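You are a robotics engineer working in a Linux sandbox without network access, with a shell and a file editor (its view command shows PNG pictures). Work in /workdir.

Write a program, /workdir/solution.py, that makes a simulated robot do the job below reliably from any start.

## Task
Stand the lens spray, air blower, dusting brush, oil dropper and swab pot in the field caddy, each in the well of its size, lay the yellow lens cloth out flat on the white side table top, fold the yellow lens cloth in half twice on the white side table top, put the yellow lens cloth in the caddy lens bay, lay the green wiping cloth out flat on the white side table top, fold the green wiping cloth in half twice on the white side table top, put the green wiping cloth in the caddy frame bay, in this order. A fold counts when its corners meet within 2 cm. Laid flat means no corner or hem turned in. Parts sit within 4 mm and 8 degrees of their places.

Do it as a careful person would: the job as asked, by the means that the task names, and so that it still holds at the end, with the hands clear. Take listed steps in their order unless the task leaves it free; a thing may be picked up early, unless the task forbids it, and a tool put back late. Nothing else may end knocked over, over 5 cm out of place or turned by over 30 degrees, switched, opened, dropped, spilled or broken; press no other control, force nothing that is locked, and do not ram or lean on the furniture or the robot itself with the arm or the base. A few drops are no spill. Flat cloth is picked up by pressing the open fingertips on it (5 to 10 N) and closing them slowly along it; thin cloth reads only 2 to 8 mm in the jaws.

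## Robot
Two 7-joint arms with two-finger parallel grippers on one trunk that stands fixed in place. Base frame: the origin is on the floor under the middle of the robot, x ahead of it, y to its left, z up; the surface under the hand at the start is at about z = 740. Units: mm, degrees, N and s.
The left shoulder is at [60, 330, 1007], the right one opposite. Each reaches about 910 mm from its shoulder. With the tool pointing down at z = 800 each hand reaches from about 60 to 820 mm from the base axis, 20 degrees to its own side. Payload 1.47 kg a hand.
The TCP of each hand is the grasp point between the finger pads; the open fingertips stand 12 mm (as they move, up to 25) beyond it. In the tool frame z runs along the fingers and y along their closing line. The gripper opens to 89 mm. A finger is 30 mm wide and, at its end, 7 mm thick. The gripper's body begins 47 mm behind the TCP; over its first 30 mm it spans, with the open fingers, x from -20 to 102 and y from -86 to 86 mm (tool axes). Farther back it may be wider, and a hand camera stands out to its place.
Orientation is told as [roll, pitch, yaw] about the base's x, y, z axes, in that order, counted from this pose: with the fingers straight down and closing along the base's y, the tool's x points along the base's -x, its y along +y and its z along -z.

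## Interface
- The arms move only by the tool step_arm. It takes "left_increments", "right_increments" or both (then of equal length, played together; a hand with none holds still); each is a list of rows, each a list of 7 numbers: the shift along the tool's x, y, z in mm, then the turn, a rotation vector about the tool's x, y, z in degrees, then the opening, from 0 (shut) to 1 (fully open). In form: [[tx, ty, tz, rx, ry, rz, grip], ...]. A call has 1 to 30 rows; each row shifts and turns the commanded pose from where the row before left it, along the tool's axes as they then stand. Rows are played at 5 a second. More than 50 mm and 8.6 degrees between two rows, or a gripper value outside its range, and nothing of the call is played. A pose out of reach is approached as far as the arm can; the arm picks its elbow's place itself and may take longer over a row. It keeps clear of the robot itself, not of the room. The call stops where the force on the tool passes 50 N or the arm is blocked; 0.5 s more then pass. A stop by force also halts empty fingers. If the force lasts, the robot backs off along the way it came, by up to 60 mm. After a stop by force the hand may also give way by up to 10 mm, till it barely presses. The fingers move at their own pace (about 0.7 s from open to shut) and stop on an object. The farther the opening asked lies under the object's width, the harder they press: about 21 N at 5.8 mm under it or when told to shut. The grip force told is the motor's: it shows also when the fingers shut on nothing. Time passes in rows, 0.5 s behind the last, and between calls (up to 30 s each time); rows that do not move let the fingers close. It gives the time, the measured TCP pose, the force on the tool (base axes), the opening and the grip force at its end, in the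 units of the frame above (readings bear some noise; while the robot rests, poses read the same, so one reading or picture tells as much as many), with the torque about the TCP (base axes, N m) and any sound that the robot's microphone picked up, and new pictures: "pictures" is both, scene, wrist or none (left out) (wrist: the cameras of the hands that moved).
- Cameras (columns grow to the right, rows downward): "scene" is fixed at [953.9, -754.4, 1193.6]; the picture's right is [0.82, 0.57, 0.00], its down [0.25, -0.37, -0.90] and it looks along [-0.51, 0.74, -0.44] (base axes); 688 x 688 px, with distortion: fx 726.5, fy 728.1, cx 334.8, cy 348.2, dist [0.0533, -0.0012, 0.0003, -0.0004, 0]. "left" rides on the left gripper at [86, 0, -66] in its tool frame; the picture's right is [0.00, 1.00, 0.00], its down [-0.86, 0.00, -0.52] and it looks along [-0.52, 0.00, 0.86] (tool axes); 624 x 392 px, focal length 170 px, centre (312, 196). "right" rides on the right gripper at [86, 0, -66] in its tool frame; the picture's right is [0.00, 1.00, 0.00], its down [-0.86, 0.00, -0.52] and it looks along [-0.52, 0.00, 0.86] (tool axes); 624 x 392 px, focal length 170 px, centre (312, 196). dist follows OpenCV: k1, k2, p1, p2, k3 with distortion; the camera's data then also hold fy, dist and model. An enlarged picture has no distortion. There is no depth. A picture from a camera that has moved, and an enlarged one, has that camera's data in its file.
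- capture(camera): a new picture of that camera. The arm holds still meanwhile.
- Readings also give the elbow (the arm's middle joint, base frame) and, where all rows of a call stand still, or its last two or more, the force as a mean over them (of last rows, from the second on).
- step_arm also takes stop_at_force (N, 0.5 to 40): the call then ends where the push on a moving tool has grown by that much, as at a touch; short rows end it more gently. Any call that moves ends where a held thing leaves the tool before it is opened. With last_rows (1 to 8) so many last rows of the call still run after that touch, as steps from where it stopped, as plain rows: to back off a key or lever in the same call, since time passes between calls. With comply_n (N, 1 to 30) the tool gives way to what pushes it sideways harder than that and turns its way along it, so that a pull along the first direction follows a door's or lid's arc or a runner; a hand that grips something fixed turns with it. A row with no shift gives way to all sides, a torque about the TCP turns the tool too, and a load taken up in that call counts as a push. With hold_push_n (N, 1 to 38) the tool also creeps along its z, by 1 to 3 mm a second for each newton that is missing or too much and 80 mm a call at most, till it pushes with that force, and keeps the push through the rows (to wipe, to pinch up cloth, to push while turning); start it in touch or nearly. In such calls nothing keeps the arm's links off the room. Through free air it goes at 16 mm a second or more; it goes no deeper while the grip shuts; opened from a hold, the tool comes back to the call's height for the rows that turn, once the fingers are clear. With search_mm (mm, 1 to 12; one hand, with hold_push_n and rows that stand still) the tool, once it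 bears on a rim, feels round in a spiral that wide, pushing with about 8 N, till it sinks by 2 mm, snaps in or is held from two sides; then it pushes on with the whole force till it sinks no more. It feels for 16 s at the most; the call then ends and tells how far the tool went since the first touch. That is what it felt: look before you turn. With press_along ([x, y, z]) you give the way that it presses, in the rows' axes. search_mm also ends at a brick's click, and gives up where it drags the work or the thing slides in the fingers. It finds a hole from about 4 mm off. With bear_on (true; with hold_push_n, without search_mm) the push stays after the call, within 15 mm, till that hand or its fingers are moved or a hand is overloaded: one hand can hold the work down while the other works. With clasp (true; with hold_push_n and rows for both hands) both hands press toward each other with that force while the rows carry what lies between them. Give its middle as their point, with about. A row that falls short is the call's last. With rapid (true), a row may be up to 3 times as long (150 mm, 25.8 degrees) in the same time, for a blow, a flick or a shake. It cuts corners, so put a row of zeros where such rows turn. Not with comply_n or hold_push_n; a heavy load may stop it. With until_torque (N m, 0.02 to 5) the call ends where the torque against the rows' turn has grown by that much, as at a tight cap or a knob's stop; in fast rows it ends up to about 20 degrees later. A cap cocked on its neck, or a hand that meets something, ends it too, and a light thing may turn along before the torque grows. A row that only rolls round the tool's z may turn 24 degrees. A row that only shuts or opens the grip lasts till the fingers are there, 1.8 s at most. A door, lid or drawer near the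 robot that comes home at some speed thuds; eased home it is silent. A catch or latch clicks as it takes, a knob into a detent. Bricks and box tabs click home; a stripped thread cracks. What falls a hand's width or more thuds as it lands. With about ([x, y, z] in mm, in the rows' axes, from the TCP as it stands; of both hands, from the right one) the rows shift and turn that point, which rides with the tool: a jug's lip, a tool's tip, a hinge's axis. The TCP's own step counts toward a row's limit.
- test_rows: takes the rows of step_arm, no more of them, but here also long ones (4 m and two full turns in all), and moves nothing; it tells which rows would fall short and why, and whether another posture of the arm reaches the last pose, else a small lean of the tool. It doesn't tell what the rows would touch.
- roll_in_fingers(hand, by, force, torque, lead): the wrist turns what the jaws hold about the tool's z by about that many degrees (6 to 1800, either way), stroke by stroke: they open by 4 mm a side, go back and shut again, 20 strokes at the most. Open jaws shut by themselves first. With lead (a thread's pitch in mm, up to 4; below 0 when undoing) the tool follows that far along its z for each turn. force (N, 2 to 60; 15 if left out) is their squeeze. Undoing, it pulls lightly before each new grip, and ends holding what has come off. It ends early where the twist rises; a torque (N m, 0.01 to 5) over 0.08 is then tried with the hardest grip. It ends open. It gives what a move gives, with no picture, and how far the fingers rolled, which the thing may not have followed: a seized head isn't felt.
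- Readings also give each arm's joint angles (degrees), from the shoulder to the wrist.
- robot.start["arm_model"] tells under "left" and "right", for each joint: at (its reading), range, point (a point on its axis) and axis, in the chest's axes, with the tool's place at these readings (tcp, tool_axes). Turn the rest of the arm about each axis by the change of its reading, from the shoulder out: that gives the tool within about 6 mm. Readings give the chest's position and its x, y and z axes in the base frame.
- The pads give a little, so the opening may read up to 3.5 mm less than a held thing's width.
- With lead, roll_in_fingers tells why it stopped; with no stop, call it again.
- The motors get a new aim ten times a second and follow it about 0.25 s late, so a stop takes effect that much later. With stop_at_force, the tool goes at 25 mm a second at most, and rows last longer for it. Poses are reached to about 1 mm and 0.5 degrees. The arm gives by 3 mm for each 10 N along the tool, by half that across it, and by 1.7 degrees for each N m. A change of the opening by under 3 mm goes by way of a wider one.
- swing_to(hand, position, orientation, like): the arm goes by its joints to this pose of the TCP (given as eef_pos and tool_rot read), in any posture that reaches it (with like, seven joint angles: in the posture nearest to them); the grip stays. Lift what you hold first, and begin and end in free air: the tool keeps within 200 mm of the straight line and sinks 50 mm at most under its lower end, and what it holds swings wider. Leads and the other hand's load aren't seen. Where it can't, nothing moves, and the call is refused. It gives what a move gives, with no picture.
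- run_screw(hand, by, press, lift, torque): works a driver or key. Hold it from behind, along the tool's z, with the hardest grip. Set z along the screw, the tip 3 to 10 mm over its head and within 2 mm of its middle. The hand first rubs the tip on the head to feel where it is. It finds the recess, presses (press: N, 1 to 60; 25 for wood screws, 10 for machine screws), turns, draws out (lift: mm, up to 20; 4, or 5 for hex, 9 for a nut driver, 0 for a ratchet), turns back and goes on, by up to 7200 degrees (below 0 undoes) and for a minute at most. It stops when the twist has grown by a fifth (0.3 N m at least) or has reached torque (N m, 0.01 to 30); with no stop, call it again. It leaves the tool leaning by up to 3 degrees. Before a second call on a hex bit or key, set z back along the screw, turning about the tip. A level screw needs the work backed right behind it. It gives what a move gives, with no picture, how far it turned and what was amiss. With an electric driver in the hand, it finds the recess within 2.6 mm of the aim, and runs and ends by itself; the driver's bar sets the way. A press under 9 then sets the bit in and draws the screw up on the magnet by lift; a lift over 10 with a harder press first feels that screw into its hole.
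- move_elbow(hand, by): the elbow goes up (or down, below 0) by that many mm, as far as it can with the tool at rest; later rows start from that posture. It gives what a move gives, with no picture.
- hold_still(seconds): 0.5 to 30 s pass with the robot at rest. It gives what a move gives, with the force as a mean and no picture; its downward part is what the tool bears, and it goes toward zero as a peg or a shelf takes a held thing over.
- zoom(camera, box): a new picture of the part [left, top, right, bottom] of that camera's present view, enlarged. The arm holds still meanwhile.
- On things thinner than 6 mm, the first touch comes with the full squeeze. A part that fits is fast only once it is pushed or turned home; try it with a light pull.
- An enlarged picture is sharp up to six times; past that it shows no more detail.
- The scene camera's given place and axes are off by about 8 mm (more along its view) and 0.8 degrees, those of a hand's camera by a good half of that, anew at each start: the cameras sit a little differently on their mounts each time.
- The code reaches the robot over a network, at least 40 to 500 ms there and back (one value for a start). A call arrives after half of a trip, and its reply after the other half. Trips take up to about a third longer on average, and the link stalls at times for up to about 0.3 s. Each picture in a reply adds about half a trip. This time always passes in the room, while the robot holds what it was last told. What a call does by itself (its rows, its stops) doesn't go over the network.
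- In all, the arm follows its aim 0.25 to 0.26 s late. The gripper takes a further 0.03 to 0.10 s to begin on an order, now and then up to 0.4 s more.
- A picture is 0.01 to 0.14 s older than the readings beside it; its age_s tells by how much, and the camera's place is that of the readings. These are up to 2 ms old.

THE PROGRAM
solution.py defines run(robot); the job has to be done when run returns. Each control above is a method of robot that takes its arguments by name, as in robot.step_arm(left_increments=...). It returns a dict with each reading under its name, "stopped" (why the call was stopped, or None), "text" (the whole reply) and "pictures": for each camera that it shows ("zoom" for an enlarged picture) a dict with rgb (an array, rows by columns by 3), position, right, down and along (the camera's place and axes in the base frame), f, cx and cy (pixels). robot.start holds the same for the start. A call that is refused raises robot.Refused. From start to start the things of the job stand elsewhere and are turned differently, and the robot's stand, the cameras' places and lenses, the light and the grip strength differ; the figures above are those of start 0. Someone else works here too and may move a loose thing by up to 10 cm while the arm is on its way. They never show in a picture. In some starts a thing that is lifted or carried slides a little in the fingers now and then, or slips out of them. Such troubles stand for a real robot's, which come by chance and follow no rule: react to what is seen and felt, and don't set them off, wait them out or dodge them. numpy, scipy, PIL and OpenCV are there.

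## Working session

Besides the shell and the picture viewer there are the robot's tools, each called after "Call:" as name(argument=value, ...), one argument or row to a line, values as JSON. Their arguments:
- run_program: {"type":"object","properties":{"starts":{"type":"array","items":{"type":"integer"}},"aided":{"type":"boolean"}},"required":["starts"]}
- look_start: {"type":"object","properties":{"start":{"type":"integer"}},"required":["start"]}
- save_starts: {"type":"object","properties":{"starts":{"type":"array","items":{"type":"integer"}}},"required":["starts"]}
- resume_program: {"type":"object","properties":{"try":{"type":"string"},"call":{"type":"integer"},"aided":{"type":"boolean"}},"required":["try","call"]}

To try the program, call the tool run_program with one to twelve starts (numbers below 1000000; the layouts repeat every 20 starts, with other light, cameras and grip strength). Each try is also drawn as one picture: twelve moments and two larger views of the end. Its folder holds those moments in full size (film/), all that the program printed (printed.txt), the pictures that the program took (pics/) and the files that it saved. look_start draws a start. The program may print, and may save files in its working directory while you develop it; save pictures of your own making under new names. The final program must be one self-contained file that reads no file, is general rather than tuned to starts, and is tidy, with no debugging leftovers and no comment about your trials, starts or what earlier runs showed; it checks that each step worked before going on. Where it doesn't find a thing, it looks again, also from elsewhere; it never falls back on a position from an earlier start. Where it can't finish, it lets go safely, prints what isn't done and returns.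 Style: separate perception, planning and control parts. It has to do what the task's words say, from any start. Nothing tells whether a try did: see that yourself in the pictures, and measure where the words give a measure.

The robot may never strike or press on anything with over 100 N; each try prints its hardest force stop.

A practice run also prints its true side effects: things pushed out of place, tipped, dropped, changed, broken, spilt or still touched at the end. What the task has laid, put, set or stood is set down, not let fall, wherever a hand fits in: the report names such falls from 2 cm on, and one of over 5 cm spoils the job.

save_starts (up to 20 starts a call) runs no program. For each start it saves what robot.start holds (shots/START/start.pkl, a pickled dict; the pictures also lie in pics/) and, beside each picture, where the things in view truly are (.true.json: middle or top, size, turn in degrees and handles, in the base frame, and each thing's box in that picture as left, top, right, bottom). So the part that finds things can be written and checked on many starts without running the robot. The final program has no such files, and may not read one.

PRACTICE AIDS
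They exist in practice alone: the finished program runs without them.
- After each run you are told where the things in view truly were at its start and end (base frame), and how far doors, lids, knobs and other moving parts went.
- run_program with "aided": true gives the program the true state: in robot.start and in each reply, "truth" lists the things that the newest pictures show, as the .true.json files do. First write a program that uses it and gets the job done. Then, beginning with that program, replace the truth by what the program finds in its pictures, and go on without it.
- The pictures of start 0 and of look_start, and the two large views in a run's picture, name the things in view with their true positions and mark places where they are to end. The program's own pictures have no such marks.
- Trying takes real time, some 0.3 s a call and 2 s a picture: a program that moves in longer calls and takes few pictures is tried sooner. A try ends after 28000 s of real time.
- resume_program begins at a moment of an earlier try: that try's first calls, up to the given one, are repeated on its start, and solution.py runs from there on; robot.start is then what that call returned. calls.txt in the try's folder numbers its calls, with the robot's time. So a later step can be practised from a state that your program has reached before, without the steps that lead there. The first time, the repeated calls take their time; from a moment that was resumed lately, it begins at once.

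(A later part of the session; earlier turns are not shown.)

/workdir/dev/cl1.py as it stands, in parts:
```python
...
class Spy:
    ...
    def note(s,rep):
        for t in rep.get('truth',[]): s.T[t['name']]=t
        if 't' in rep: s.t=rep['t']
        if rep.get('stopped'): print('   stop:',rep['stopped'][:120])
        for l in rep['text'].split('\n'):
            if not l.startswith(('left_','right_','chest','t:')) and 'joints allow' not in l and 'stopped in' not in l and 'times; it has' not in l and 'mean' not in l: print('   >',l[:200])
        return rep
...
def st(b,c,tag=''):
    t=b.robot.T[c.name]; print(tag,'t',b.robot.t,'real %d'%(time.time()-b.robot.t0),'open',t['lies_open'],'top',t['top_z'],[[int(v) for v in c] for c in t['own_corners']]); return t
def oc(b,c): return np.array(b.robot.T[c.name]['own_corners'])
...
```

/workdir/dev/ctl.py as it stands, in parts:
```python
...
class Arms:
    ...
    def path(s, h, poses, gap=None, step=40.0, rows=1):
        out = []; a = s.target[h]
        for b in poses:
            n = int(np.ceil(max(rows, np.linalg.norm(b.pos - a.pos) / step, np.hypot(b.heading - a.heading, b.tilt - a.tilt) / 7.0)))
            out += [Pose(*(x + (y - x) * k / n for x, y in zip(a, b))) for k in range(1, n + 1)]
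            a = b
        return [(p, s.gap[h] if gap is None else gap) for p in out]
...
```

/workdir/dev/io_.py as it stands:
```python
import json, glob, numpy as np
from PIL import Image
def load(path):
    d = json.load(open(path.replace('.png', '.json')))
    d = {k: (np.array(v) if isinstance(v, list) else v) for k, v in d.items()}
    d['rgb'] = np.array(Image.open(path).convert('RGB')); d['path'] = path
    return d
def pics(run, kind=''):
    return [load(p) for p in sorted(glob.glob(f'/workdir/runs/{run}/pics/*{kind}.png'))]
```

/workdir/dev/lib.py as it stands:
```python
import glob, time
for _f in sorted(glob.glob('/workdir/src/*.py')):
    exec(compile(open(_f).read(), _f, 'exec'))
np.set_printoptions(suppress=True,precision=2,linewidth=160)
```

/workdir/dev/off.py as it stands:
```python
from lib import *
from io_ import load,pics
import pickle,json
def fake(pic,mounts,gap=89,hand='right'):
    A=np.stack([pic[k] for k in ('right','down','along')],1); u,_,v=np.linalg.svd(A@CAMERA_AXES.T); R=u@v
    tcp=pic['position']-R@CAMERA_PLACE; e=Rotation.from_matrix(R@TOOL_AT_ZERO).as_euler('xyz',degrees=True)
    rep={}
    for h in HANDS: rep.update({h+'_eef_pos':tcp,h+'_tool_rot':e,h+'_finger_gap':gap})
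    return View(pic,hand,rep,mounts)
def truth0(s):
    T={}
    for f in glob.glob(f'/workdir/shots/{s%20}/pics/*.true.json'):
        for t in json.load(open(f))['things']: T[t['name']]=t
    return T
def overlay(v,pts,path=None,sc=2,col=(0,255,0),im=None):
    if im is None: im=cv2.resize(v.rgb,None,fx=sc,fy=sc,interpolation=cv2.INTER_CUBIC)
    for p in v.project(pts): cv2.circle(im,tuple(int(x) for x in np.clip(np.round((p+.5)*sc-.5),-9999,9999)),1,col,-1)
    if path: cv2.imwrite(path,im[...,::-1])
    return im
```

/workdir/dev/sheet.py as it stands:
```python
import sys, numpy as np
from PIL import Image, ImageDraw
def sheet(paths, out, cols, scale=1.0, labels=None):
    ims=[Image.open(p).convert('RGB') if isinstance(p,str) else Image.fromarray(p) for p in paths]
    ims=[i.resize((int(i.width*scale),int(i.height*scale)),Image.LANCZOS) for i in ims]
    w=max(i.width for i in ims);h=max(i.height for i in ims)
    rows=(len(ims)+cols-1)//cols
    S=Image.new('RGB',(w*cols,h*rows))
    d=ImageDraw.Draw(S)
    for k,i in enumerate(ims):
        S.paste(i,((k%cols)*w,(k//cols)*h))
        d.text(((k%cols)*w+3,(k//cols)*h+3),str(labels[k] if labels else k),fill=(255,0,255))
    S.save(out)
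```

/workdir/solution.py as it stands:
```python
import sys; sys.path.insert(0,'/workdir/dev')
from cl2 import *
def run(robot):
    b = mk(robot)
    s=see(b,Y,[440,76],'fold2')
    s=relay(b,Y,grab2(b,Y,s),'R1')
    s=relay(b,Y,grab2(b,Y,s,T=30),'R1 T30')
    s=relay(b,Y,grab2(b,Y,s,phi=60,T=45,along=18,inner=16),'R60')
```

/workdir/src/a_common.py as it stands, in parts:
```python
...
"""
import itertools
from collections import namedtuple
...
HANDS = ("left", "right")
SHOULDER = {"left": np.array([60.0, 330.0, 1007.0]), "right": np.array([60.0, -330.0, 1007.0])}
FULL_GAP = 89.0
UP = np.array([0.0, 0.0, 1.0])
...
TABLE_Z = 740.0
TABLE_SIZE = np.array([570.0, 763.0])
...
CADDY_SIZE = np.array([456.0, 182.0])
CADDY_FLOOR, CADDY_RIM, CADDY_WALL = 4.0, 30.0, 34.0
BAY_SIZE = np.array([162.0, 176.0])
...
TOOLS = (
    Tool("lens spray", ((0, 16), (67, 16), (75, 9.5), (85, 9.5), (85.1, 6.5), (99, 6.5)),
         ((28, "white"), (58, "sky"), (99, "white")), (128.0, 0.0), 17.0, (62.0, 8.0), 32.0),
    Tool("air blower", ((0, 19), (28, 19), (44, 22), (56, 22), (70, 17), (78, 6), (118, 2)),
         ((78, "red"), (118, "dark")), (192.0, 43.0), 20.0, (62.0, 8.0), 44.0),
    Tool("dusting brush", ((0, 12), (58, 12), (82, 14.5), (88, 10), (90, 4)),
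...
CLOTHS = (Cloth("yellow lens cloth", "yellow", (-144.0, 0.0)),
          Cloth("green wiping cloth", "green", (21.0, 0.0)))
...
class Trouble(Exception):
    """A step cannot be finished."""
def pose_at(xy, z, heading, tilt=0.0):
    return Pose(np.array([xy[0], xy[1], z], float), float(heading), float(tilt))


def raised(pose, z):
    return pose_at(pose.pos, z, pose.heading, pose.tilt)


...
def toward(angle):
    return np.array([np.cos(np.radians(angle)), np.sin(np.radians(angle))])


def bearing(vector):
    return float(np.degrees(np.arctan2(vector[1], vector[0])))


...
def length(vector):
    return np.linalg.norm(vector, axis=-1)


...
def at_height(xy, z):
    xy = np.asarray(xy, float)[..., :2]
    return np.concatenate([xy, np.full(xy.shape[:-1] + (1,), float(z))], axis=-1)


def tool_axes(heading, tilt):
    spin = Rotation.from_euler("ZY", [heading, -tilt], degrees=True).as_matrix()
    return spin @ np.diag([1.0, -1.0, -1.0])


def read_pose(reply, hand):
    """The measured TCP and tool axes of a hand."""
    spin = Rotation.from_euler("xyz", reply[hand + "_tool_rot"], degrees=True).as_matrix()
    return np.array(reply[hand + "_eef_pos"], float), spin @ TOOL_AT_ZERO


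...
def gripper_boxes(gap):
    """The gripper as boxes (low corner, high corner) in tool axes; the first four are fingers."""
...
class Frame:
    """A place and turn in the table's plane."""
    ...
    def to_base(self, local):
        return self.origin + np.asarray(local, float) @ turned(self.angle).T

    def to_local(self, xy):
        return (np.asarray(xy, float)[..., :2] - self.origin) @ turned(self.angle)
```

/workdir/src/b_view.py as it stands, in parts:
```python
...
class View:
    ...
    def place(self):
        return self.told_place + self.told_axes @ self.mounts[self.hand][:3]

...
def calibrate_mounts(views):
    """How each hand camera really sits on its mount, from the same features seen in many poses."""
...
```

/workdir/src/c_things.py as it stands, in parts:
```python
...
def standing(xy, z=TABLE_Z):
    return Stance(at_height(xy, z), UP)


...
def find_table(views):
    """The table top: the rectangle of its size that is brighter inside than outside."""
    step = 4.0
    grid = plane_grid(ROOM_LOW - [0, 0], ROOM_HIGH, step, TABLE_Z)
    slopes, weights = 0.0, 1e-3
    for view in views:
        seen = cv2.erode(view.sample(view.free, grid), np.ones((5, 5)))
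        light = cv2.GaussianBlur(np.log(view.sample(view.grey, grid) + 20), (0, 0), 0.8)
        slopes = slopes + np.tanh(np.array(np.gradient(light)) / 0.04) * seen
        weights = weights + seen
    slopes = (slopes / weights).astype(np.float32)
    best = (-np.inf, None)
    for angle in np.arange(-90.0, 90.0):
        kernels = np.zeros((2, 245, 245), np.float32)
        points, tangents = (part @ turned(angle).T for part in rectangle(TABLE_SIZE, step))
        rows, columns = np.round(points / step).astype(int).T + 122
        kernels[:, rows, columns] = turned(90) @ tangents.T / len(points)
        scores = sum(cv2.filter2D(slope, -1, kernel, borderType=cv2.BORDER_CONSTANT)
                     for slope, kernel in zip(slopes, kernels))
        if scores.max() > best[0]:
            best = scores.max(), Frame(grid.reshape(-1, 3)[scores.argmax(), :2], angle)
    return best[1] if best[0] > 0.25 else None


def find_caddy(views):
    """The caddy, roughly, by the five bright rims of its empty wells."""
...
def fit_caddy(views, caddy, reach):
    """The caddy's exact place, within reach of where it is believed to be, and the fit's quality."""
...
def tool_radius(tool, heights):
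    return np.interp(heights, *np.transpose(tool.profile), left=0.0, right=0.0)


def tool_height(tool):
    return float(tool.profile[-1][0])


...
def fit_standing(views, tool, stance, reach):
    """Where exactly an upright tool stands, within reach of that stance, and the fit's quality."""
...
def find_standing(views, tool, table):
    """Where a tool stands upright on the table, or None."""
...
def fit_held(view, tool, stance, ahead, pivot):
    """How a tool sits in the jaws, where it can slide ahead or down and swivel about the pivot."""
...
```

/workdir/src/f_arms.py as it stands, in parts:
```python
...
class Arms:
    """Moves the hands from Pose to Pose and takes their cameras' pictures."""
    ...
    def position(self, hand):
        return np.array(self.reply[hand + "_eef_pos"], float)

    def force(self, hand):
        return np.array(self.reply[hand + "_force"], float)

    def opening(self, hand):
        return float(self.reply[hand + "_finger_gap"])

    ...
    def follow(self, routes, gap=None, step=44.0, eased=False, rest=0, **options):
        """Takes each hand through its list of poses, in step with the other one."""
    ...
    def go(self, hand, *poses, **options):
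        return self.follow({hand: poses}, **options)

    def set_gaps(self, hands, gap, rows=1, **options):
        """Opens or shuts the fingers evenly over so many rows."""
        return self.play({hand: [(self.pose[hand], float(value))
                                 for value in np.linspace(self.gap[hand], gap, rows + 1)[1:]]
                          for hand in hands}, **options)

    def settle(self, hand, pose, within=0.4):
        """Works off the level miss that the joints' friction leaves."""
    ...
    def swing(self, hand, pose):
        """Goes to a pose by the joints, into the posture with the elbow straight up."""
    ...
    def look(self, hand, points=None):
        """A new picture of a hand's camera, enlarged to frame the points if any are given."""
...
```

```bash
cd /workdir && cat runs/004_start5/solution.py; cat runs/005_start5/solution.py | head -40; cat runs/004_start5/printed.txt | cut -c1-220 | tail -50; cat dev/t_cal.py
```

```text
import sys; sys.path.insert(0,'/workdir/dev')
from items0 import *
def run(robot):
    b = Bot(robot); T={t['name']:t for t in robot.start['truth']}
    for k in range(6):
        b.play(right=[[-0.3,0,0,0,0,0,1]]); print(b.last['right_eef_pos'])
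    place_all(b,T)
    b.go('right',[450,-100,1000],ori(20,30))
    print('.'*1500)
import sys; sys.path.insert(0,'/workdir/dev')
from cl0 import *
def run(robot):
    b = mk(robot); h='left'; t0=time.time()
    b.go(h,[430,280,950],ori(-100)); b.go(h,[430,280,900],ori(-45)); b.show(h); print(b.last['left_joint angles'],b.last['left_elbow'])
    R=ori(-45)
    b.go(h,[482,218,850],R,0.35)
    touch(b,h,[482,218],R,30)
    zoom_at(b,[482,218,760],80); shot(b,h,[212,150,412,320])
    close(b,h,30)
    zoom_at(b,[482,218,760],80); st(b,Y,'closed')
    b.go(h,[482,218,850],R,step=20); b.show(h); zoom_at(b,[482,218,800],150); st(b,Y,'lift')
    b.go(h,[420,170,1170],R,step=30); b.show(h); zoom_at(b,[420,170,980],230); st(b,Y,'hang')
    b.last=robot.hold_still(seconds=2); zoom_at(b,[420,170,980],230); st(b,Y,'hang')
    shot(b,'left')
    b.go('right',[420,-100,950],ori(90,80),pictures='wrist'); b.show('right')
    print(time.time()-t0)
    print('.'*800)
   dz 0.7000000000000455
lens spray {'name': 'lens spray', 'centre': [665.0, -178.0, 793.0], 'size': [32.0, 32.0, 99.0], 'yaw': 35.0, 'tilt': 0, 'foot_top_z': [744.0, 843.0]}
    pick err [ 1.2 -2.1 -2.3] 0.3
    pick err [-0.9 -0.5  0.7] 0.3
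    pick err [-0.2  0.1 -0.3] 0.3
air blower grasp right t 37.0 [534.0, 33.8, 801.8] [-0.2, 30.0, -142.6] F [0.0, 1.0, -0.1] gap 43.4 gf 28.0
lift right t 38.4 [534.1, 33.2, 939.8] [-0.3, 29.5, -142.1] F [-0.1, 0.5, 0.1] gap 43.4 gf 27.9
    well err [1.6 1.  0. ] 0.0
    well err [ 0.3  0.1 -1.9] 0.1
stopped: stopped in row 7 (right hand): the force on the tool changed by as much as was asked; the commanded pose now lies on the row's line, as far along as the tool got
down right t 46.4 [720.9, -133.2, 806.0] [0.0, 30.1, 177.0] F [0.6, -0.2, 0.4] gap 43.4 gf 28.1
   dz 0.0
air blower {'name': 'air blower', 'centre': [729.0, -134.0, 803.0], 'size': [44.0, 44.0, 118.0], 'yaw': -90.0, 'tilt': 0, 'foot_top_z': [744.0, 862.0]}
    pick err [-1.4  0.5  2.1] 0.3
    pick err [-0.2  0.3 -1.7] 0.4
    pick err [ 0.2 -0.4  0. ] 0.2
dusting brush grasp right t 58.6 [398.5, 137.8, 798.9] [0.0, 30.3, -126.3] F [0.9, -0.1, 2.7] gap 24.7 gf 28.1
lift right t 60.2 [399.0, 137.6, 939.7] [0.4, 29.5, -125.6] F [-0.2, 0.3, 0.2] gap 24.7 gf 28.0
    well err [-1.2  3.3 -0.4] 0.2
    well err [-1.1 -1.5 -0.4] 0.5
    well err [-0.   0.   0.6] 0.4
stopped: stopped in row 7 (right hand): the force on the tool changed by as much as was asked; the commanded pose now lies on the row's line, as far along as the tool got
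down right t 68.1 [652.0, -120.4, 803.0] [-0.2, 30.2, -169.9] F [1.9, 1.5, -0.3] gap 24.7 gf 27.8
   dz 0.0
dusting brush {'name': 'dusting brush', 'centre': [665.0, -118.0, 789.0], 'size': [29.0, 29.0, 90.0], 'yaw': 101.0, 'tilt': 0, 'foot_top_z': [744.0, 834.0]}
    pick err [-0.5  0.9  0.5] 0.2
    pick err [-0.3 -0.2  0.6] 0.1
    pick err [-0.4 -0.   0.6] 0.1
oil dropper grasp right t 80.2 [304.5, -49.1, 798.6] [-0.1, 29.6, -131.1] F [0.4, -1.0, -0.5] gap 16.0 gf 24.7
lift right t 82.0 [303.4, -49.1, 939.7] [-0.3, 30.2, -131.1] F [0.3, -0.2, 0.7] gap 16.0 gf 24.7
    well err [-1.3  0.5  0.4] 0.3
    well err [-0.6  0.  -1.2] 0.4
    well err [-1.1  0.  -0.8] 0.3
stopped: stopped in row 7 (right hand): the force on the tool changed by as much as was asked; the commanded pose now lies on the row's line, as far along as the tool got
down right t 91.6 [662.7, -237.7, 802.8] [0.2, 30.2, -169.9] F [-0.1, 0.1, -0.2] gap 16.0 gf 24.8
   dz 0.7999999999999545
oil dropper {'name': 'oil dropper', 'centre': [665.0, -237.0, 776.0], 'size': [16.0, 16.0, 64.0], 'yaw': -111.0, 'tilt': 0, 'foot_top_z': [744.0, 808.0]}
    pick err [-0.6  3.4 -0.6] 0.4
    pick err [-0.5 -0.3 -0.2] 0.4
    pick err [ 0.1 -1.2  0.4] 0.2
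swab pot grasp right t 103.9 [357.6, 40.5, 814.8] [0.1, 29.7, -128.7] F [0.6, 0.6, 0.2] gap 48.3 gf 28.1
lift right t 105.7 [358.1, 41.5, 940.4] [0.2, 30.2, -128.7] F [0.2, -0.4, -0.8] gap 48.3 gf 28.0
    well err [ 1.6 -1.5 -0.9] 0.1
    well err [-0.5  0.9 -0.8] 0.1
    well err [ 0.1 -0.3  0. ] 0.1
stopped: stopped in row 7 (right hand): the force on the tool changed by as much as was asked; the commanded pose now lies on the row's line, as far along as the tool got
down right t 115.2 [725.3, -220.9, 818.3] [-0.1, 30.1, -170.0] F [0.6, 0.0, 1.9] gap 48.3 gf 28.0
   dz -0.7000000000000455
swab pot {'name': 'swab pot', 'centre': [729.0, -220.0, 784.0], 'size': [50.0, 50.0, 80.0], 'yaw': 22.0, 'tilt': 0, 'foot_top_z': [744.0, 824.0]}
............................................................................................................................................................................................................................
import sys; sys.path.insert(0,'/workdir/dev')
from io_ import *
exec(open('/workdir/src/a_common.py').read()+open('/workdir/src/b_view.py').read())
import time
def fake(p,h):
    A=np.stack([p['right'],p['down'],p['along']],1); Ct=np.array([[0,1,0],[-.8556,0,-.5176],[-.5176,0,.8556]]).T
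    R=A@Ct.T; tcp=p['position']-R@[86.7,0,-66.6]
    r={}
    for k in HANDS: r[k+'_eef_pos']=tcp; r[k+'_tool_rot']=Rotation.from_matrix(R@TOOL_AT_ZERO).as_euler('xyz',degrees=True); r[k+'_finger_gap']=89
    return r
np.set_printoptions(suppress=True,precision=2,linewidth=160)
for s in (0,1,4):
    P=pics(f'003_start{s}','right'); M={h:np.zeros(6) for h in HANDS}
    V=[View(p,'right',fake(p,'right'),M) for p in P]
    for idx in (range(13),range(5),range(5,13),(0,7,10,12),(0,4,7,10,12),(0,2,4,6,7,10)):
        t=time.time(); print(s,list(idx),calibrate_mounts([V[i] for i in idx])['right'],round(time.time()-t,1))
pal=np.array([[255,0,0],[255,128,0],[255,255,0],[200,160,110],[0,0,255],[0,200,255],[0,160,0],[220,220,220],[0,0,0]],np.uint8)
out=[]
for s in (13,14,15):
  for h in HANDS:
    p=load(f'/workdir/shots/{s}/pics/000_{h}.png'); v=View(p,h,fake(p,h),M)
    out.append((pal[classify_colours(v.rgb)]*(0.6+0.4*v.free[...,None])).astype(np.uint8))
from sheet import sheet
sheet(out,'/workdir/viz/s0.png',3)
```

```bash
cd /workdir && sed -i 's/ROOM_LOW - \[0, 0\]/ROOM_LOW/' src/c_things.py && cat > src/e_plan.py <<'E'
# ======================================================================================
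# Planning: reach, clearance and the tools' grasps
# ======================================================================================

HOLD_TILT, HOVER_Z, CARRY_Z = 30.0, 930.0, 955.0

# An obstacle that stands on the table: a rectangle, grown by a radius, up to a height.
Block = namedtuple("Block", "frame half radius top")


class Scene:
    """What is believed of the table, the caddy and each tool."""

    def __init__(self):
        self.table = self.caddy = None
        self.stances = {}

    def seat(self, tool):
        """The tool's stance in its well."""
        return standing(self.caddy.to_base(tool.well), TABLE_Z + CADDY_FLOOR)

    def is_seated(self, tool):
        stance = self.stances.get(tool)
        return (stance is not None and stance.axis[2] > 0.99
                and length(stance.foot - self.seat(tool).foot) < 3.5)

    def blocks(self, without=None):
        """All that a hand has to keep clear of. Beyond the table's sides are a bench and a wall."""
        def block(frame, middle, half, radius, top):
            return Block(Frame(frame.to_base(middle), frame.angle), np.array(half), radius, top)

        beside = TABLE_SIZE[1] / 2 + 500
        blocks = [block(self.table, (0, -beside), (900, 500), 0, TABLE_Z + 85),
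                  block(self.table, (0, beside), (900, 500), 0, TABLE_Z + 2000)]
        half, top = CADDY_SIZE / 2 - 1.5, TABLE_Z + CADDY_WALL
        blocks += [block(self.caddy, (0, y), (half[0], 0), 1.5, top) for y in (-half[1], half[1])]
        blocks += [block(self.caddy, (x, 0), (0, half[1]), 1.5, top)
                   for x in (half[0], -half[0], *(c.bay[0] + BAY_SIZE[0] / 2 + 1.5 for c in CLOTHS))]
        for tool in TOOLS:
            blocks.append(block(self.caddy, tool.well, (0, 0), tool.well_radius + 3, top))
            if tool != without and self.stances.get(tool) is not None:
                foot, axis = self.stances[tool]
                for height in np.linspace(tool_height(tool), 5, 10):
                    middle, radius = foot + height * axis, float(tool_radius(tool, height))
                    blocks.append(Block(Frame(middle[:2], 0), np.zeros(2), radius,
                                        middle[2] + radius * length(axis[:2])))
        return blocks


def reach_margin(hand, pose):
    """How much farther (mm) the arm could stretch in this pose; below 0 it falls short."""
    fingers = tool_axes(pose.heading, pose.tilt)[:, 2]
    wrist = pose.pos - 247.0 * fingers - SHOULDER[hand]
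    along = wrist @ fingers
    stretch = 640.0 - np.hypot(along, length(wrist - along * fingers) - 76.0)
    twist = 150.0 - abs(pose.heading - bearing(pose.pos - SHOULDER[hand]))
    return float(min(stretch, 4 * twist, length(wrist[:2]) - 170.0))


@functools.lru_cache(maxsize=None)
def gripper_skin(gap):
    """Points on the gripper's surface, in tool axes."""
    points = []
    for low, high in gripper_boxes(gap):
        steps = [np.linspace(a, b, int((b - a) / 10) + 2) for a, b in zip(low, high)]
        grid = np.stack(np.meshgrid(*steps), axis=-1).reshape(-1, 3)
        points.append(grid[((grid == low) | (grid == high)).any(axis=1)])
    return np.vstack(points)


def distance_to(blocks, points):
    """How far each point is from the nearest block; 0 inside one."""
    nearest = np.full(len(points), np.inf)
    for block in blocks:
        level = length(np.maximum(abs(block.frame.to_local(points)) - block.half, 0)) - block.radius
        nearest = np.minimum(nearest, np.hypot(np.maximum(level, 0),
                                               np.maximum(points[:, 2] - block.top, 0)))
    return nearest


def clearance(pose, gap, blocks):
    """How far the gripper stays from the blocks when it comes down to this pose."""
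    points = gripper_skin(round(gap)) @ tool_axes(pose.heading, pose.tilt).T + pose.pos
    return float(distance_to(blocks, points[points[:, 2] < TABLE_Z + 170]).min(initial=100.0))


def holding_pose(tool, foot, heading):
    """The pose in which a hand holds an upright tool with its foot there."""
    height, behind = tool.hold
    return pose_at(foot[:2] - behind * toward(heading), foot[2] + height, heading, HOLD_TILT)


def plan_hold(hand, tool, foot, gap, blocks):
    """The roomiest pose in which to take or leave an upright tool there, or None."""
    ahead = bearing(foot - SHOULDER[hand])
    best = (-np.inf, None)
    for turn in np.arange(-130.0, 131.0, 5.0):
        pose = holding_pose(tool, foot, ahead + turn)
        reach = min(reach_margin(hand, pose), reach_margin(hand, raised(pose, CARRY_Z)))
        room = clearance(pose, gap, blocks) if reach > 5 else 0.0
        score = min(room, 14.0) + min(reach, 40.0) / 10 - abs(turn) / 30
        if room > 1.5 and score > best[0]:
            best = score, pose
    return best[1]


def box_round(stance, tool, margin):
    """Points that frame a tool with a margin."""
    ends = [stance.foot, stance.foot + tool_height(tool) * stance.axis]
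    reach = tool.width / 2 + margin
    return [end + (dx, dy, 0) for end in ends for dx in (-reach, reach) for dy in (-reach, reach)]
E
sed -i 's/^import itertools$/import functools\nimport itertools/' src/a_common.py
cat > src/g_tools.py <<'E'
# ======================================================================================
# Control: looking round, and standing the tools in their wells
# ======================================================================================

PARK = {"left": pose_at((300, 350), 1060, 0, 15), "right": pose_at((330, -290), 1000, 0, 15)}


class Lookout:
    """Keeps the scene up to date."""

    def __init__(self, arms):
        self.arms, self.scene = arms, Scene()

    def tour(self, stops):
        """Takes both hands to pairs of poses (left, right) and gives the pictures from there."""
        views = []
        for stop in stops:
            self.arms.follow({hand: [self.arms.lifted(hand, CARRY_Z), pose]
                              for hand, pose in zip(HANDS, stop)}, gap=FULL_GAP, rest=3,
                             pictures="wrist")
            views += self.arms.views()
        return views

    def first_look(self):
        """Calibrates the hand cameras and finds the table, the caddy and the tools."""
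        arms, scene = self.arms, self.scene
        views = arms.views()
        arms.swing("left", pose_at((430, 290), 1020, 130))
        views += self.tour([(pose_at((430, 290), 980, 90), pose_at((440, -110), 960, 95)),
                            (pose_at((440, 280), 1000, 0, 10), pose_at((440, -110), 980, 0)),
                            (pose_at((480, 270), 960, -80, 20), pose_at((480, -150), 950, -80))])
        arms.mounts.update(calibrate_mounts(views))
        scene.table = find_table(views)
        if scene.table is None:
            raise Trouble("the white side table was not found")
        views += self.look_over(0)
        arms.mounts.update(calibrate_mounts(views))
        note('mounts', arms.mounts, 'table', scene.table.origin, scene.table.angle)
        self.find_all(views)

    def look_over(self, round_number):
        """Pictures of the whole table, from other places in each round."""
        def over(x, y, z, heading, tilt):
            shift = 45.0 * toward(130.0 * round_number) * (round_number > 0)
            xy = self.scene.table.to_base((x, y)) + shift
            return pose_at((max(xy[0], 330.0), xy[1]), z, heading + 15 * (round_number % 3), tilt)

        return self.tour([(over(-190, 170, 980, -50, 30), over(-120, -260, 950, -10, 30)),
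                          (over(-60, 160, 970, -40, 10), over(50, -240, 950, 30, 30))])

    def find_all(self, views=None):
        """Finds the caddy and each tool anew."""
        scene = self.scene
        for round_number in range(1, 4):
            views = views or self.look_over(round_number)
            caddy = find_caddy(views)
            if caddy is not None:
                nearest = sorted(views, key=lambda view: length(view.place[:2] - caddy.origin))
                scene.caddy, quality = fit_caddy(nearest[:3], caddy, 8.0)
                note('caddy', scene.caddy.origin, scene.caddy.angle, quality)
                for tool in TOOLS:
                    if not scene.is_seated(tool):
                        scene.stances[tool] = find_standing(views, tool, scene.table)
                        note(tool.name, scene.stances[tool], truth(tool))
                if all(stance is not None for stance in scene.stances.values()):
                    return
            views = None
        if scene.caddy is None:
            raise Trouble("the caddy was not found")


class ToolWork:
    """Stands a tool in its well."""

    def __init__(self, arms, lookout):
        self.arms, self.lookout, self.scene = arms, lookout, lookout.scene

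    def stand_in_well(self, tool):
        for attempt in range(6):
            if attempt:
                self.lookout.find_all()
            if self.scene.is_seated(tool):
                return
            if self.scene.stances[tool] is None:
                continue
            self.arms.go("left", PARK["left"])
            if self.pick("right", tool) and self.insert("right", tool):
                return
        raise Trouble(f"the {tool.name} could not be stood in its well")

    def holds(self, hand, tool):
        return abs(self.arms.opening(hand) - tool.width) < 0.3 * tool.width

    def pick(self, hand, tool):
        """Takes an upright tool and lifts it. False if it isn't found there or isn't held."""
        arms, scene, gap = self.arms, self.scene, tool.width + 20
        stance = scene.stances[tool]
        grasp = plan_hold(hand, tool, stance.foot, gap, scene.blocks(without=tool))
        if grasp is None:
            raise Trouble(f"there is no room to take the {tool.name}")
        arms.go(hand, arms.lifted(hand, HOVER_Z), raised(grasp, HOVER_Z), gap=gap, rest=3,
                pictures="wrist")
        for other in TOOLS:
            if not scene.is_seated(other) and scene.stances[other] is not None:
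                note('  check', other.name, fit_standing(arms.views(), other, scene.stances[other], 3.0)[1], length(scene.stances[other].foot - stance.foot), truth(other) - scene.stances[other].foot[:2])
        stance, quality = fit_standing([arms.look(hand, box_round(stance, tool, 20))], tool, stance, 12.0)
        note(tool.name, 'heading', grasp.heading, 'room', clearance(grasp, gap, scene.blocks(without=tool)), 'hover', stance.foot[:2] - truth(tool), quality)
        if quality < 0.3:
            return False
        scene.stances[tool] = stance
        grasp = holding_pose(tool, stance.foot, grasp.heading)
        stopped = (arms.go(hand, raised(grasp, TABLE_Z + 135), step=30)
                   or arms.go(hand, grasp, step=10, stop_at_force=6))
        if not stopped:
            arms.settle(hand, grasp, 1.0)
            seen, quality = fit_standing([arms.look(hand, box_round(stance, tool, 10))], tool, stance, 6.0)
            note('  down', seen.foot[:2] - truth(tool), quality)
            stopped = quality < 0.3
        if not stopped:
            arms.set_gaps([hand], tool.width + 3, 2)
            arms.set_gaps([hand], 0.0)
            note('  closed', arms.opening(hand), arms.reply[hand + '_gripper_force'], arms.force(hand))
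            stopped = not self.holds(hand, tool)
        if stopped:
            arms.set_gaps([hand], gap)
        return not arms.go(hand, raised(grasp, CARRY_Z), eased=True) and not stopped

    def insert(self, hand, tool):
        """Lowers the held tool into its well and lets go. False if it doesn't end there."""
        arms, scene, gap = self.arms, self.scene, tool.width + 8
        scene.stances[tool] = None
        pose = plan_hold(hand, tool, scene.seat(tool).foot, gap, scene.blocks())
        if pose is None:
            raise Trouble(f"there is no room to put the {tool.name} in its well")
        if arms.go(hand, raised(pose, CARRY_Z), eased=True, rest=2) or not self.holds(hand, tool):
            return False
        wells = at_height(scene.caddy.to_base([(60, -95), (60, 95), (230, -95), (230, 95)]), TABLE_Z + 30)
        scene.caddy, quality = fit_caddy([arms.look(hand, wells)], scene.caddy, 5.0)
        note('  heading', pose.heading, 'room', clearance(pose, gap, scene.blocks()), 'caddy', scene.caddy.origin, scene.caddy.angle, quality)
        pose = holding_pose(tool, scene.seat(tool).foot, pose.heading)
        if arms.go(hand, raised(pose, pose.pos[2] + CADDY_RIM + 12), eased=True, step=30, rest=2):
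            return False
        tcp, axes = read_pose(arms.reply, hand)
        ahead = at_height(toward(pose.heading), 0.0)
        held = standing(tcp + tool.hold[1] * ahead, tcp[2] - tool.hold[0])
        view = arms.look(hand, box_round(held, tool, 10))
        seen, quality = fit_held(view, tool, held, ahead, tcp + 12 * axes[:, 2])
        note('  held', seen.foot - held.foot, np.degrees(seen.axis @ ahead), quality, 'true', truth(tool, 3) - held.foot - tool_height(tool) / 2 * UP, truth_tilt(tool))
        arms.settle(hand, raised(pose, pose.pos[2] + CADDY_RIM + 12))
        arms.go(hand, raised(pose, pose.pos[2] - 3), step=5, stop_at_force=5)
        high = arms.position(hand)[2] - pose.pos[2]
        note('  high', high, arms.force(hand))
        if high > 15:
            down = tool_axes(pose.heading, pose.tilt).T @ -UP
            arms.set_gaps([hand], 0.0, 3, hold_push_n=8, search_mm=5, press_along=down.tolist())
            note('  searched', arms.position(hand) - pose.pos, arms.reply['text'][-300:])
        arms.set_gaps([hand], gap, 2)
        arms.go(hand, arms.lifted(hand, HOVER_Z), eased=True, rest=2)
        seat = scene.seat(tool)
        scene.stances[tool], quality = fit_standing([arms.look(hand, box_round(seat, tool, 15))], tool, seat, 6.0)
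        note('  seated', scene.stances[tool].foot - seat.foot, quality, truth(tool, 3), truth_tilt(tool))
        return quality > 0.3 and scene.is_seated(tool)
E
python3 - <<'E'
import re
p='/workdir/src/f_arms.py'; s=open(p).read()
s=s.replace('''    def force(self, hand):''','''    def lifted(self, hand, z):
        """The hand's present pose, raised to this height if it is lower."""
        return raised(self.pose[hand], max(self.pose[hand].pos[2], z))

    def force(self, hand):''')
open(p,'w').write(s)
E
cat > dev/harness.py <<'E'
import lib, pickle, traceback, os
from lib import *
class Spy:
    def __init__(s,robot):
        s.r=robot; s.start=robot.start; s.Refused=robot.Refused; s.T={}; s.log=[]; s.n=0; s.t=0; s.t0=time.time(); s.note(robot.start,'start',{})
    def note(s,rep,name,k):
        for t in rep.get('truth',[]): s.T[t['name']]=t
        s.t=rep.get('t',s.t)
        pics={c:{a:b for a,b in p.items() if a!='rgb'} for c,p in rep.get('pictures',{}).items()}
        s.log.append(dict(n=s.n,name=name,args={a:b for a,b in k.items() if 'incre' not in a},rep={a:b for a,b in rep.items() if a not in('pictures','arm_model')},pics=pics))
        if rep.get('stopped') and 'as was asked' not in rep['stopped']: print(f'  [{s.n}] STOP:',rep['stopped'][:160])
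        for l in rep['text'].split('\n'):
            if name!='start' and not l.startswith(('left_','right_','chest','t:')) and 'joints allow' not in l and 'stopped in' not in l and 'times; it has' not in l and 'mean' not in l and l.strip(): print(f'  [{s.n}] >',l[:200])
        return rep
    def __getattr__(s,n):
        def f(**k):
            rep=getattr(s.r,n)(**k); s.n+=1
            return s.note(rep,n,k)
        return f
SPY=None
def fmt(a):
    if isinstance(a,(float,np.floating)): return '%.2f'%a
    if isinstance(a,np.ndarray): return str(np.round(a,1).tolist())
    if isinstance(a,dict): return ' '.join(f'{k}:{fmt(v)}' for k,v in a.items())
    if isinstance(a,(tuple,list)): return '('+' '.join(fmt(v) for v in a)+')'
    return str(a)
def note(*a): print(f'[{SPY.n} t{SPY.t:.0f} r{time.time()-SPY.t0:.0f}]',*map(fmt,a))
def truth(thing,n=2): return np.array(SPY.T.get(thing.name,{}).get('centre',[np.nan]*3)[:n])
def truth_tilt(thing): return SPY.T.get(thing.name,{}).get('tilt')
def corners(cloth): return np.array(SPY.T.get(cloth.name,{}).get('own_corners',[[np.nan]*3]*4))
def true_state(cloth):
    t=SPY.T.get(cloth.name)
    return '' if t is None else f"open {t['lies_open']} top {t['top_z']} "+str([[int(v) for v in c] for c in t['own_corners']]).replace(' ','')
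lib.note,lib.truth,lib.truth_tilt,lib.corners,lib.true_state=note,truth,truth_tilt,corners,true_state
def wrapped(robot,body,quiet=True):
    global SPY
    SPY=Spy(robot); made=[]; init=Arms.__init__
    def hook(s,r): init(s,r); made.append(s)
    Arms.__init__=hook
    try: body(SPY)
    except Exception: traceback.print_exc(file=__import__('sys').stdout)
    pickle.dump(dict(log=SPY.log,mounts=made[0].mounts if made else None),open('log.pkl','wb'))
    note('END')
    if quiet: print('.'*1600)
E
cat > solution.py <<'E'
import sys; sys.path.insert(0,'/workdir/dev')
from harness import *
def body(robot):
    arms=Arms(robot); lookout=Lookout(arms); lookout.first_look(); work=ToolWork(arms,lookout)
    for tool in TOOLS: work.stand_in_well(tool)
    arms.go('right',PARK['right'])
def run(robot): wrapped(robot,body)
E
python3 - <<'E'
import sys; sys.path.insert(0,'/workdir/dev')
from off import *
for s in range(20):
    T=truth0(s); sc=Scene(); sc.table=Frame(T['white side table top']['top'][:2],0); sc.caddy=Frame(T['field caddy']['centre'][:2],0)
    for t in TOOLS: sc.stances[t]=standing(T[t.name]['centre'])
    o=[]; t0=time.time()
    for t in TOOLS:
        b=sc.blocks(without=t); p=plan_hold('right',t,sc.stances[t].foot,t.width+20,b); sc.stances[t]=None
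        b2=sc.blocks(); q=plan_hold('right',t,sc.seat(t).foot,t.width+8,b2); sc.stances[t]=sc.seat(t)
        o.append((None if p is None else (round(p.heading),round(clearance(p,t.width+20,b)),round(reach_margin('right',p))),None if q is None else (round(q.heading),round(clearance(q,t.width+8,b2)))))
    print(s,o,round(time.time()-t0,1))
E
```

```text
0 [((43, 39, 174), (13, 4)), ((32, 30, 209), (15, 7)), ((45, 46, 256), (-2, 4)), ((55, 71, 244), None), ((43, 100, 188), (69, 14))] 1.5
1 [((-4, 12, 138), (12, 4)), ((41, 25, 227), (14, 7)), ((48, 23, 263), (-3, 4)), ((57, 14, 128), None), ((40, 100, 215), (-17, 9))] 1.2
2 [((74, 14, 210), (12, 4)), ((34, 46, 123), (14, 7)), ((49, 67, 148), (-3, 4)), ((48, 39, 199), None), ((38, 51, 251), (-17, 9))] 1.2
3 [((67, 2, 89), (12, 4)), ((31, 14, 140), (14, 7)), ((39, 17, 147), (-3, 4)), ((30, 34, 187), None), ((45, 100, 161), (-17, 9))] 1.1
4 [((61, 36, 172), (23, 4)), ((49, 31, 253), (24, 7)), ((8, 15, 132), (-3, 4)), ((61, 100, 195), None), ((43, 90, 118), (72, 17))] 1.4
5 [((11, 14, 242), (14, 4)), ((38, 66, 230), (16, 7)), ((54, 17, 251), (-1, 4)), ((59, 15, 81), None), ((51, 82, 182), (69, 14))] 1.6
6 [((54, 23, 226), (19, 4)), ((18, 15, 168), (20, 7)), ((89, 14, 200), (-2, 4)), ((55, 48, 224), None), ((42, 38, 247), (68, 14))] 1.5
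7 [((62, 89, 194), (13, 4)), ((40, 30, 213), (15, 7)), ((43, 66, 164), (-2, 4)), ((49, 91, 227), None), ((30, 23, 233), (69, 13))] 1.4
8 [((46, 18, 189), (15, 4)), ((37, 22, 209), (18, 7)), ((55, 27, 71), (-4, 4)), ((33, 44, 227), None), ((61, 100, 242), (70, 14))] 1.8
9 [((92, 16, 254), (14, 4)), ((50, 31, 143), (16, 7)), ((50, 39, 226), (-1, 4)), ((54, 95, 201), None), ((32, 48, 200), (69, 14))] 1.6
10 [((56, 52, 169), (20, 4)), ((41, 20, 262), (22, 7)), ((-15, 15, 139), (0, 4)), ((46, 49, 230), None), ((47, 100, 138), (69, 14))] 1.6
11 [((52, 45, 120), (14, 4)), ((18, 16, 241), (16, 7)), ((2, 14, 269), (-1, 4)), ((55, 96, 203), None), ((38, 100, 113), (69, 14))] 1.6
12 [((36, 74, 202), (14, 4)), ((45, 38, 157), (16, 7)), ((53, 25, 266), (-1, 4)), ((53, 99, 214), None), ((47, 100, 119), (69, 14))] 1.5
13 [((51, 83, 81), (19, 4)), ((48, 28, 188), (20, 7)), ((59, 16, 220), (-2, 4)), ((38, 31, 240), None), ((56, 100, 255), (68, 14))] 1.5
14 [((35, 24, 170), (17, 4)), ((45, 20, 144), (19, 7)), ((60, 100, 140), (-3, 4)), ((50, 15, 245), None), ((44, 70, 238), (68, 13))] 1.3
15 [((43, 16, 263), (20, 4)), ((71, 100, 229), (22, 7)), ((35, 28, 169), (0, 4)), ((51, 51, 204), None), ((44, 70, 243), (69, 14))] 1.7
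16 [((47, 18, 153), (17, 4)), ((41, 16, 267), (19, 7)), ((40, 88, 135), (-3, 4)), ((91, 15, 270), None), ((53, 93, 251), (68, 13))] 1.3
17 [((56, 15, 181), (14, 4)), ((46, 27, 244), (16, 7)), ((44, 33, 153), (-1, 4)), ((64, 100, 200), None), ((35, 77, 181), (69, 14))] 1.5
18 [((33, 16, 247), (13, 4)), ((53, 27, 231), (15, 7)), ((34, 95, 125), (-2, 4)), ((40, 16, 249), None), ((45, 71, 215), (69, 13))] 1.4
19 [((45, 25, 217), (14, 4)), ((62, 14, 199), (16, 7)), ((48, 44, 149), (-1, 4)), ((54, 100, 215), None), ((35, 64, 213), (74, 17))] 1.6
```

```bash
cd /workdir && sed -i 's/blocks.append(block(self.caddy, tool.well, (0, 0), tool.well_radius + 3, top))/blocks.append(block(self.caddy, tool.well, (0, 0), tool.well_radius + 3,\n                                TABLE_Z + CADDY_RIM))/' src/e_plan.py && python3 - <<'E'
import sys; sys.path.insert(0,'/workdir/dev')
from off import *
T=truth0(5); sc=Scene(); sc.table=Frame(T['white side table top']['top'][:2],0); sc.caddy=Frame(T['field caddy']['centre'][:2],0)
for t in TOOLS:
    b=sc.blocks()
    print(t.name,[(h,round(clearance(holding_pose(t,sc.seat(t).foot,h),t.width+8,b),1)) for h in range(-100,130,10)])
    if t.name=='oil dropper':
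        p=holding_pose(t,sc.seat(t).foot,10); pts=gripper_skin(24)@tool_axes(10,30).T+p.pos; d=distance_to(b,pts); i=np.argsort(d)[:5]; print(gripper_skin(24)[i],pts[i],d[i])
    sc.stances[t]=sc.seat(t)
E
```

```text
lens spray [(-100, 3.8), (-90, 3.9), (-80, 4.2), (-70, 4.0), (-60, 4.0), (-50, 3.8), (-40, 3.8), (-30, 4.2), (-20, 6.5), (-10, 8.1), (0, 8.1), (10, 8.1), (20, 6.5), (30, 4.2), (40, 3.8), (50, 3.8), (60, 4.0), (70, 4.0), (80, 4.2), (90, 3.9), (100, 3.8), (110, 3.9), (120, 5.6)]
air blower [(-100, 5.2), (-90, 5.2), (-80, 5.6), (-70, 7.5), (-60, 10.4), (-50, 7.9), (-40, 0.0), (-30, 0.0), (-20, 0.0), (-10, 0.0), (0, 2.9), (10, 9.0), (20, 9.6), (30, 8.5), (40, 8.8), (50, 9.7), (60, 8.0), (70, 1.2), (80, 0.0), (90, 0.0), (100, 0.0), (110, 0.5), (120, 5.2)]
dusting brush [(-100, 2.9), (-90, 0.2), (-80, 0.2), (-70, 0.7), (-60, 1.3), (-50, 1.1), (-40, 0.2), (-30, 0.2), (-20, 1.3), (-10, 2.8), (0, 3.9), (10, 0.6), (20, 0.0), (30, 0.0), (40, 0.0), (50, 0.0), (60, 0.0), (70, 0.0), (80, 0.0), (90, 0.0), (100, 0.0), (110, 0.0), (120, 0.0)]
oil dropper [(-100, 3.0), (-90, 3.0), (-80, 3.0), (-70, 1.3), (-60, 0.0), (-50, 0.0), (-40, 0.0), (-30, 0.0), (-20, 0.0), (-10, 0.0), (0, 0.5), (10, 0.0), (20, 0.0), (30, 0.0), (40, 0.0), (50, 0.0), (60, 0.0), (70, 0.3), (80, 3.0), (90, 3.0), (100, 3.0), (110, 0.3), (120, 0.0)]
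[[-16.    46.   -23.08]
 [-16.    46.   -15.08]
 [ -8.    46.   -23.08]
 [ -8.    46.   -31.08]
 [ -8.    46.   -15.08]] [[ 646.02 -287.23  813.99]
 [ 649.96 -286.54  807.06]
 [ 652.84 -286.03  817.99]
 [ 648.91 -286.72  824.92]
 [ 656.78 -285.33  811.06]] [0. 0. 0. 0. 0.]
swab pot [(-100, 1.1), (-90, 0.3), (-80, 2.1), (-70, 6.1), (-60, 7.5), (-50, 8.2), (-40, 9.4), (-30, 3.1), (-20, 6.7), (-10, 6.7), (0, 2.3), (10, 2.3), (20, 2.3), (30, 0.0), (40, 2.3), (50, 2.6), (60, 7.9), (70, 14.8), (80, 17.7), (90, 17.5), (100, 19.1), (110, 14.8), (120, 7.9)]
```

```bash
cd /workdir && python3 - <<'E'
p='/workdir/src/e_plan.py'; s=open(p).read()
s=s.replace('''        blocks = [block(self.table, (0, -beside), (900, 500), 0, TABLE_Z + 85),
''','''        blocks = [block(self.table, (0, -beside), (900, 500), 0, TABLE_Z + 50),
                  block(self.table, (0, -beside - 50), (900, 500), 0, TABLE_Z + 90),
''')
open(p,'w').write(s)
E
python3 - <<'E'
import sys; sys.path.insert(0,'/workdir/dev')
from off import *
T=truth0(3); sc=Scene(); sc.table=Frame(T['white side table top']['top'][:2],0); sc.caddy=Frame(T['field caddy']['centre'][:2],0)
for t in TOOLS: sc.stances[t]=standing(T[t.name]['centre'])
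t=TOOLS[0]; b=sc.blocks(without=t)
for tilt in (30,20,10):
  for g in (20,12):
    print(tilt,g,[(h,round(clearance(holding_pose(t,sc.stances[t].foot,h)._replace(tilt=tilt),t.width+g,b))) for h in range(-40,130,10) if reach_margin('right',holding_pose(t,sc.stances[t].foot,h)._replace(tilt=tilt))>5])
for t in TOOLS:
    sc.stances={t:standing([400,200])}; b=sc.blocks()[-10-(4-TOOLS.index(t)):][:10]
    print(t.name,[(tilt,round(clearance(holding_pose(t,sc.stances[t].foot,0)._replace(tilt=tilt),t.width+20,b),1)) for tilt in (40,30,20,10,0)])
E
```

```text
30 20 [(-30, 0), (-20, 0), (-10, 0), (0, 0), (10, 0), (20, 0), (30, 0), (40, 0), (50, 0), (60, 0), (70, 2), (80, 2), (90, 2), (100, 2), (110, 0)]
30 12 [(-30, 2), (-20, 2), (-10, 0), (0, 0), (10, 0), (20, 0), (30, 0), (40, 0), (50, 0), (60, 1), (70, 2), (80, 2), (90, 2), (100, 2), (110, 1)]
20 20 [(-30, 0), (-20, 0), (-10, 0), (0, 0), (10, 0), (20, 0), (30, 0), (40, 0), (50, 0), (60, 3), (70, 8), (80, 10), (90, 10), (100, 8), (110, 3)]
20 12 [(-30, 3), (-20, 2), (-10, 0), (0, 0), (10, 0), (20, 0), (30, 0), (40, 0), (50, 0), (60, 4), (70, 7), (80, 10), (90, 10), (100, 7), (110, 4)]
10 20 [(-20, 0), (-10, 0), (0, 0), (10, 0), (20, 0), (30, 0), (40, 0), (50, 3), (60, 8), (70, 12), (80, 18), (90, 18), (100, 12)]
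10 12 [(-20, 1), (-10, 0), (0, 0), (10, 0), (20, 0), (30, 0), (40, 0), (50, 3), (60, 8), (70, 11), (80, 16), (90, 15), (100, 11)]
lens spray [(40, 10.0), (30, 10.0), (20, 7.0), (10, 1.5), (0, 0.7)]
air blower [(40, 10.0), (30, 10.0), (20, 4.0), (10, 3.8), (0, 0.0)]
dusting brush [(40, 7.7), (30, 6.5), (20, 5.2), (10, 4.7), (0, 4.8)]
oil dropper [(40, 10.0), (30, 10.0), (20, 10.1), (10, 10.0), (0, 10.2)]
swab pot [(40, 10.0), (30, 10.0), (20, 10.0), (10, 10.0), (0, 10.1)]
```

```bash
cd /workdir && python3 - <<'E'
p='/workdir/src/e_plan.py'; s=open(p).read()
a=s.index('def holding_pose'); b=s.index('def box_round')
s=s[:a]+'''def holding_pose(tool, foot, heading, tilt):
    """The pose in which a hand holds an upright tool with its foot there."""
    height, behind = tool.hold
    return pose_at(foot[:2] - behind * toward(heading), foot[2] + height, heading, tilt)


def plan_hold(hand, tool, foot, gap, blocks, tilts=HOLD_TILTS):
    """The roomiest pose in which to take or leave an upright tool there, or None."""
    ahead = bearing(foot - SHOULDER[hand])
    best = (-np.inf, None)
    for tilt, turn in itertools.product(tilts, np.arange(-130.0, 131.0, 5.0)):
        pose = holding_pose(tool, foot, ahead + turn, tilt)
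        reach = min(reach_margin(hand, pose), reach_margin(hand, raised(pose, CARRY_Z)))
        bonus = min(reach, 40.0) / 10 - abs(turn) / 30 + tilt / 2
        if reach > 5 and bonus + 14.0 > best[0]:
            room = clearance(pose, gap, blocks)
            if room > 1.0 and bonus + min(room, 14.0) > best[0]:
                best = bonus + min(room, 14.0), pose
    return best[1]


'''+s[b:]
s=s.replace('HOLD_TILT, HOVER_Z, CARRY_Z = 30.0, 930.0, 955.0','HOLD_TILTS, HOVER_Z, CARRY_Z = (30.0, 20.0), 930.0, 955.0')
open(p,'w').write(s)
p='/workdir/src/g_tools.py'; s=open(p).read()
s=s.replace('holding_pose(tool, stance.foot, grasp.heading)','holding_pose(tool, stance.foot, grasp.heading, grasp.tilt)')
s=s.replace('holding_pose(tool, scene.seat(tool).foot, pose.heading)','holding_pose(tool, scene.seat(tool).foot, pose.heading, pose.tilt)')
s=s.replace('pose = plan_hold(hand, tool, scene.seat(tool).foot, gap, scene.blocks())','pose = plan_hold(hand, tool, scene.seat(tool).foot, gap, scene.blocks(), [arms.pose[hand].tilt])')
open(p,'w').write(s)
E
python3 - <<'E'
import sys; sys.path.insert(0,'/workdir/dev')
from off import *
for s in range(0,20,3):
    T=truth0(s); sc=Scene(); sc.table=Frame(T['white side table top']['top'][:2],0); sc.caddy=Frame(T['field caddy']['centre'][:2],0)
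    for t in TOOLS: sc.stances[t]=standing(T[t.name]['centre'])
    o=[]; t0=time.time()
    for t in TOOLS:
        b=sc.blocks(without=t); p=plan_hold('right',t,sc.stances[t].foot,t.width+20,b); sc.stances[t]=None
        b2=sc.blocks(); q=plan_hold('right',t,sc.seat(t).foot,t.width+8,b2,[p.tilt]); sc.stances[t]=sc.seat(t)
        o.append((None if p is None else (round(p.heading),p.tilt,round(clearance(p,t.width+20,b))),None if q is None else (round(q.heading),round(clearance(q,t.width+8,b2)))))
    print(s,o,round(time.time()-t0,1))
E
```

```text
0 [((43, 30.0, 39), (13, 8)), ((32, 30.0, 30), (15, 10)), ((45, 30.0, 46), (-2, 5)), ((55, 30.0, 71), (8, 3)), ((43, 30.0, 100), (-6, 15))] 1.1
3 [((72, 20.0, 9), (2, 9)), ((31, 30.0, 14), (14, 10)), ((39, 30.0, 17), (-3, 4)), ((30, 30.0, 34), (8, 3)), ((45, 30.0, 100), (-7, 14))] 1.0
6 [((54, 30.0, 23), (14, 8)), ((18, 30.0, 15), (15, 10)), ((89, 30.0, 14), (-2, 5)), ((55, 30.0, 48), (13, 3)), ((42, 30.0, 38), (-7, 14))] 1.2
9 [((92, 30.0, 16), (14, 8)), ((50, 30.0, 31), (16, 10)), ((50, 30.0, 39), (-1, 4)), ((54, 30.0, 95), (9, 3)), ((32, 30.0, 48), (-6, 15))] 1.3
12 [((36, 30.0, 74), (14, 8)), ((45, 30.0, 38), (16, 10)), ((53, 30.0, 25), (-1, 4)), ((53, 30.0, 99), (9, 3)), ((47, 30.0, 100), (-6, 15))] 1.2
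15 [((43, 30.0, 16), (15, 8)), ((71, 30.0, 100), (17, 10)), ((35, 30.0, 28), (0, 4)), ((51, 30.0, 51), (14, 3)), ((44, 30.0, 70), (-6, 15))] 1.3
18 [((33, 30.0, 16), (13, 8)), ((53, 30.0, 27), (15, 10)), ((34, 30.0, 95), (-2, 5)), ((40, 30.0, 16), (8, 3)), ((45, 30.0, 71), (-6, 15))] 1.1
```

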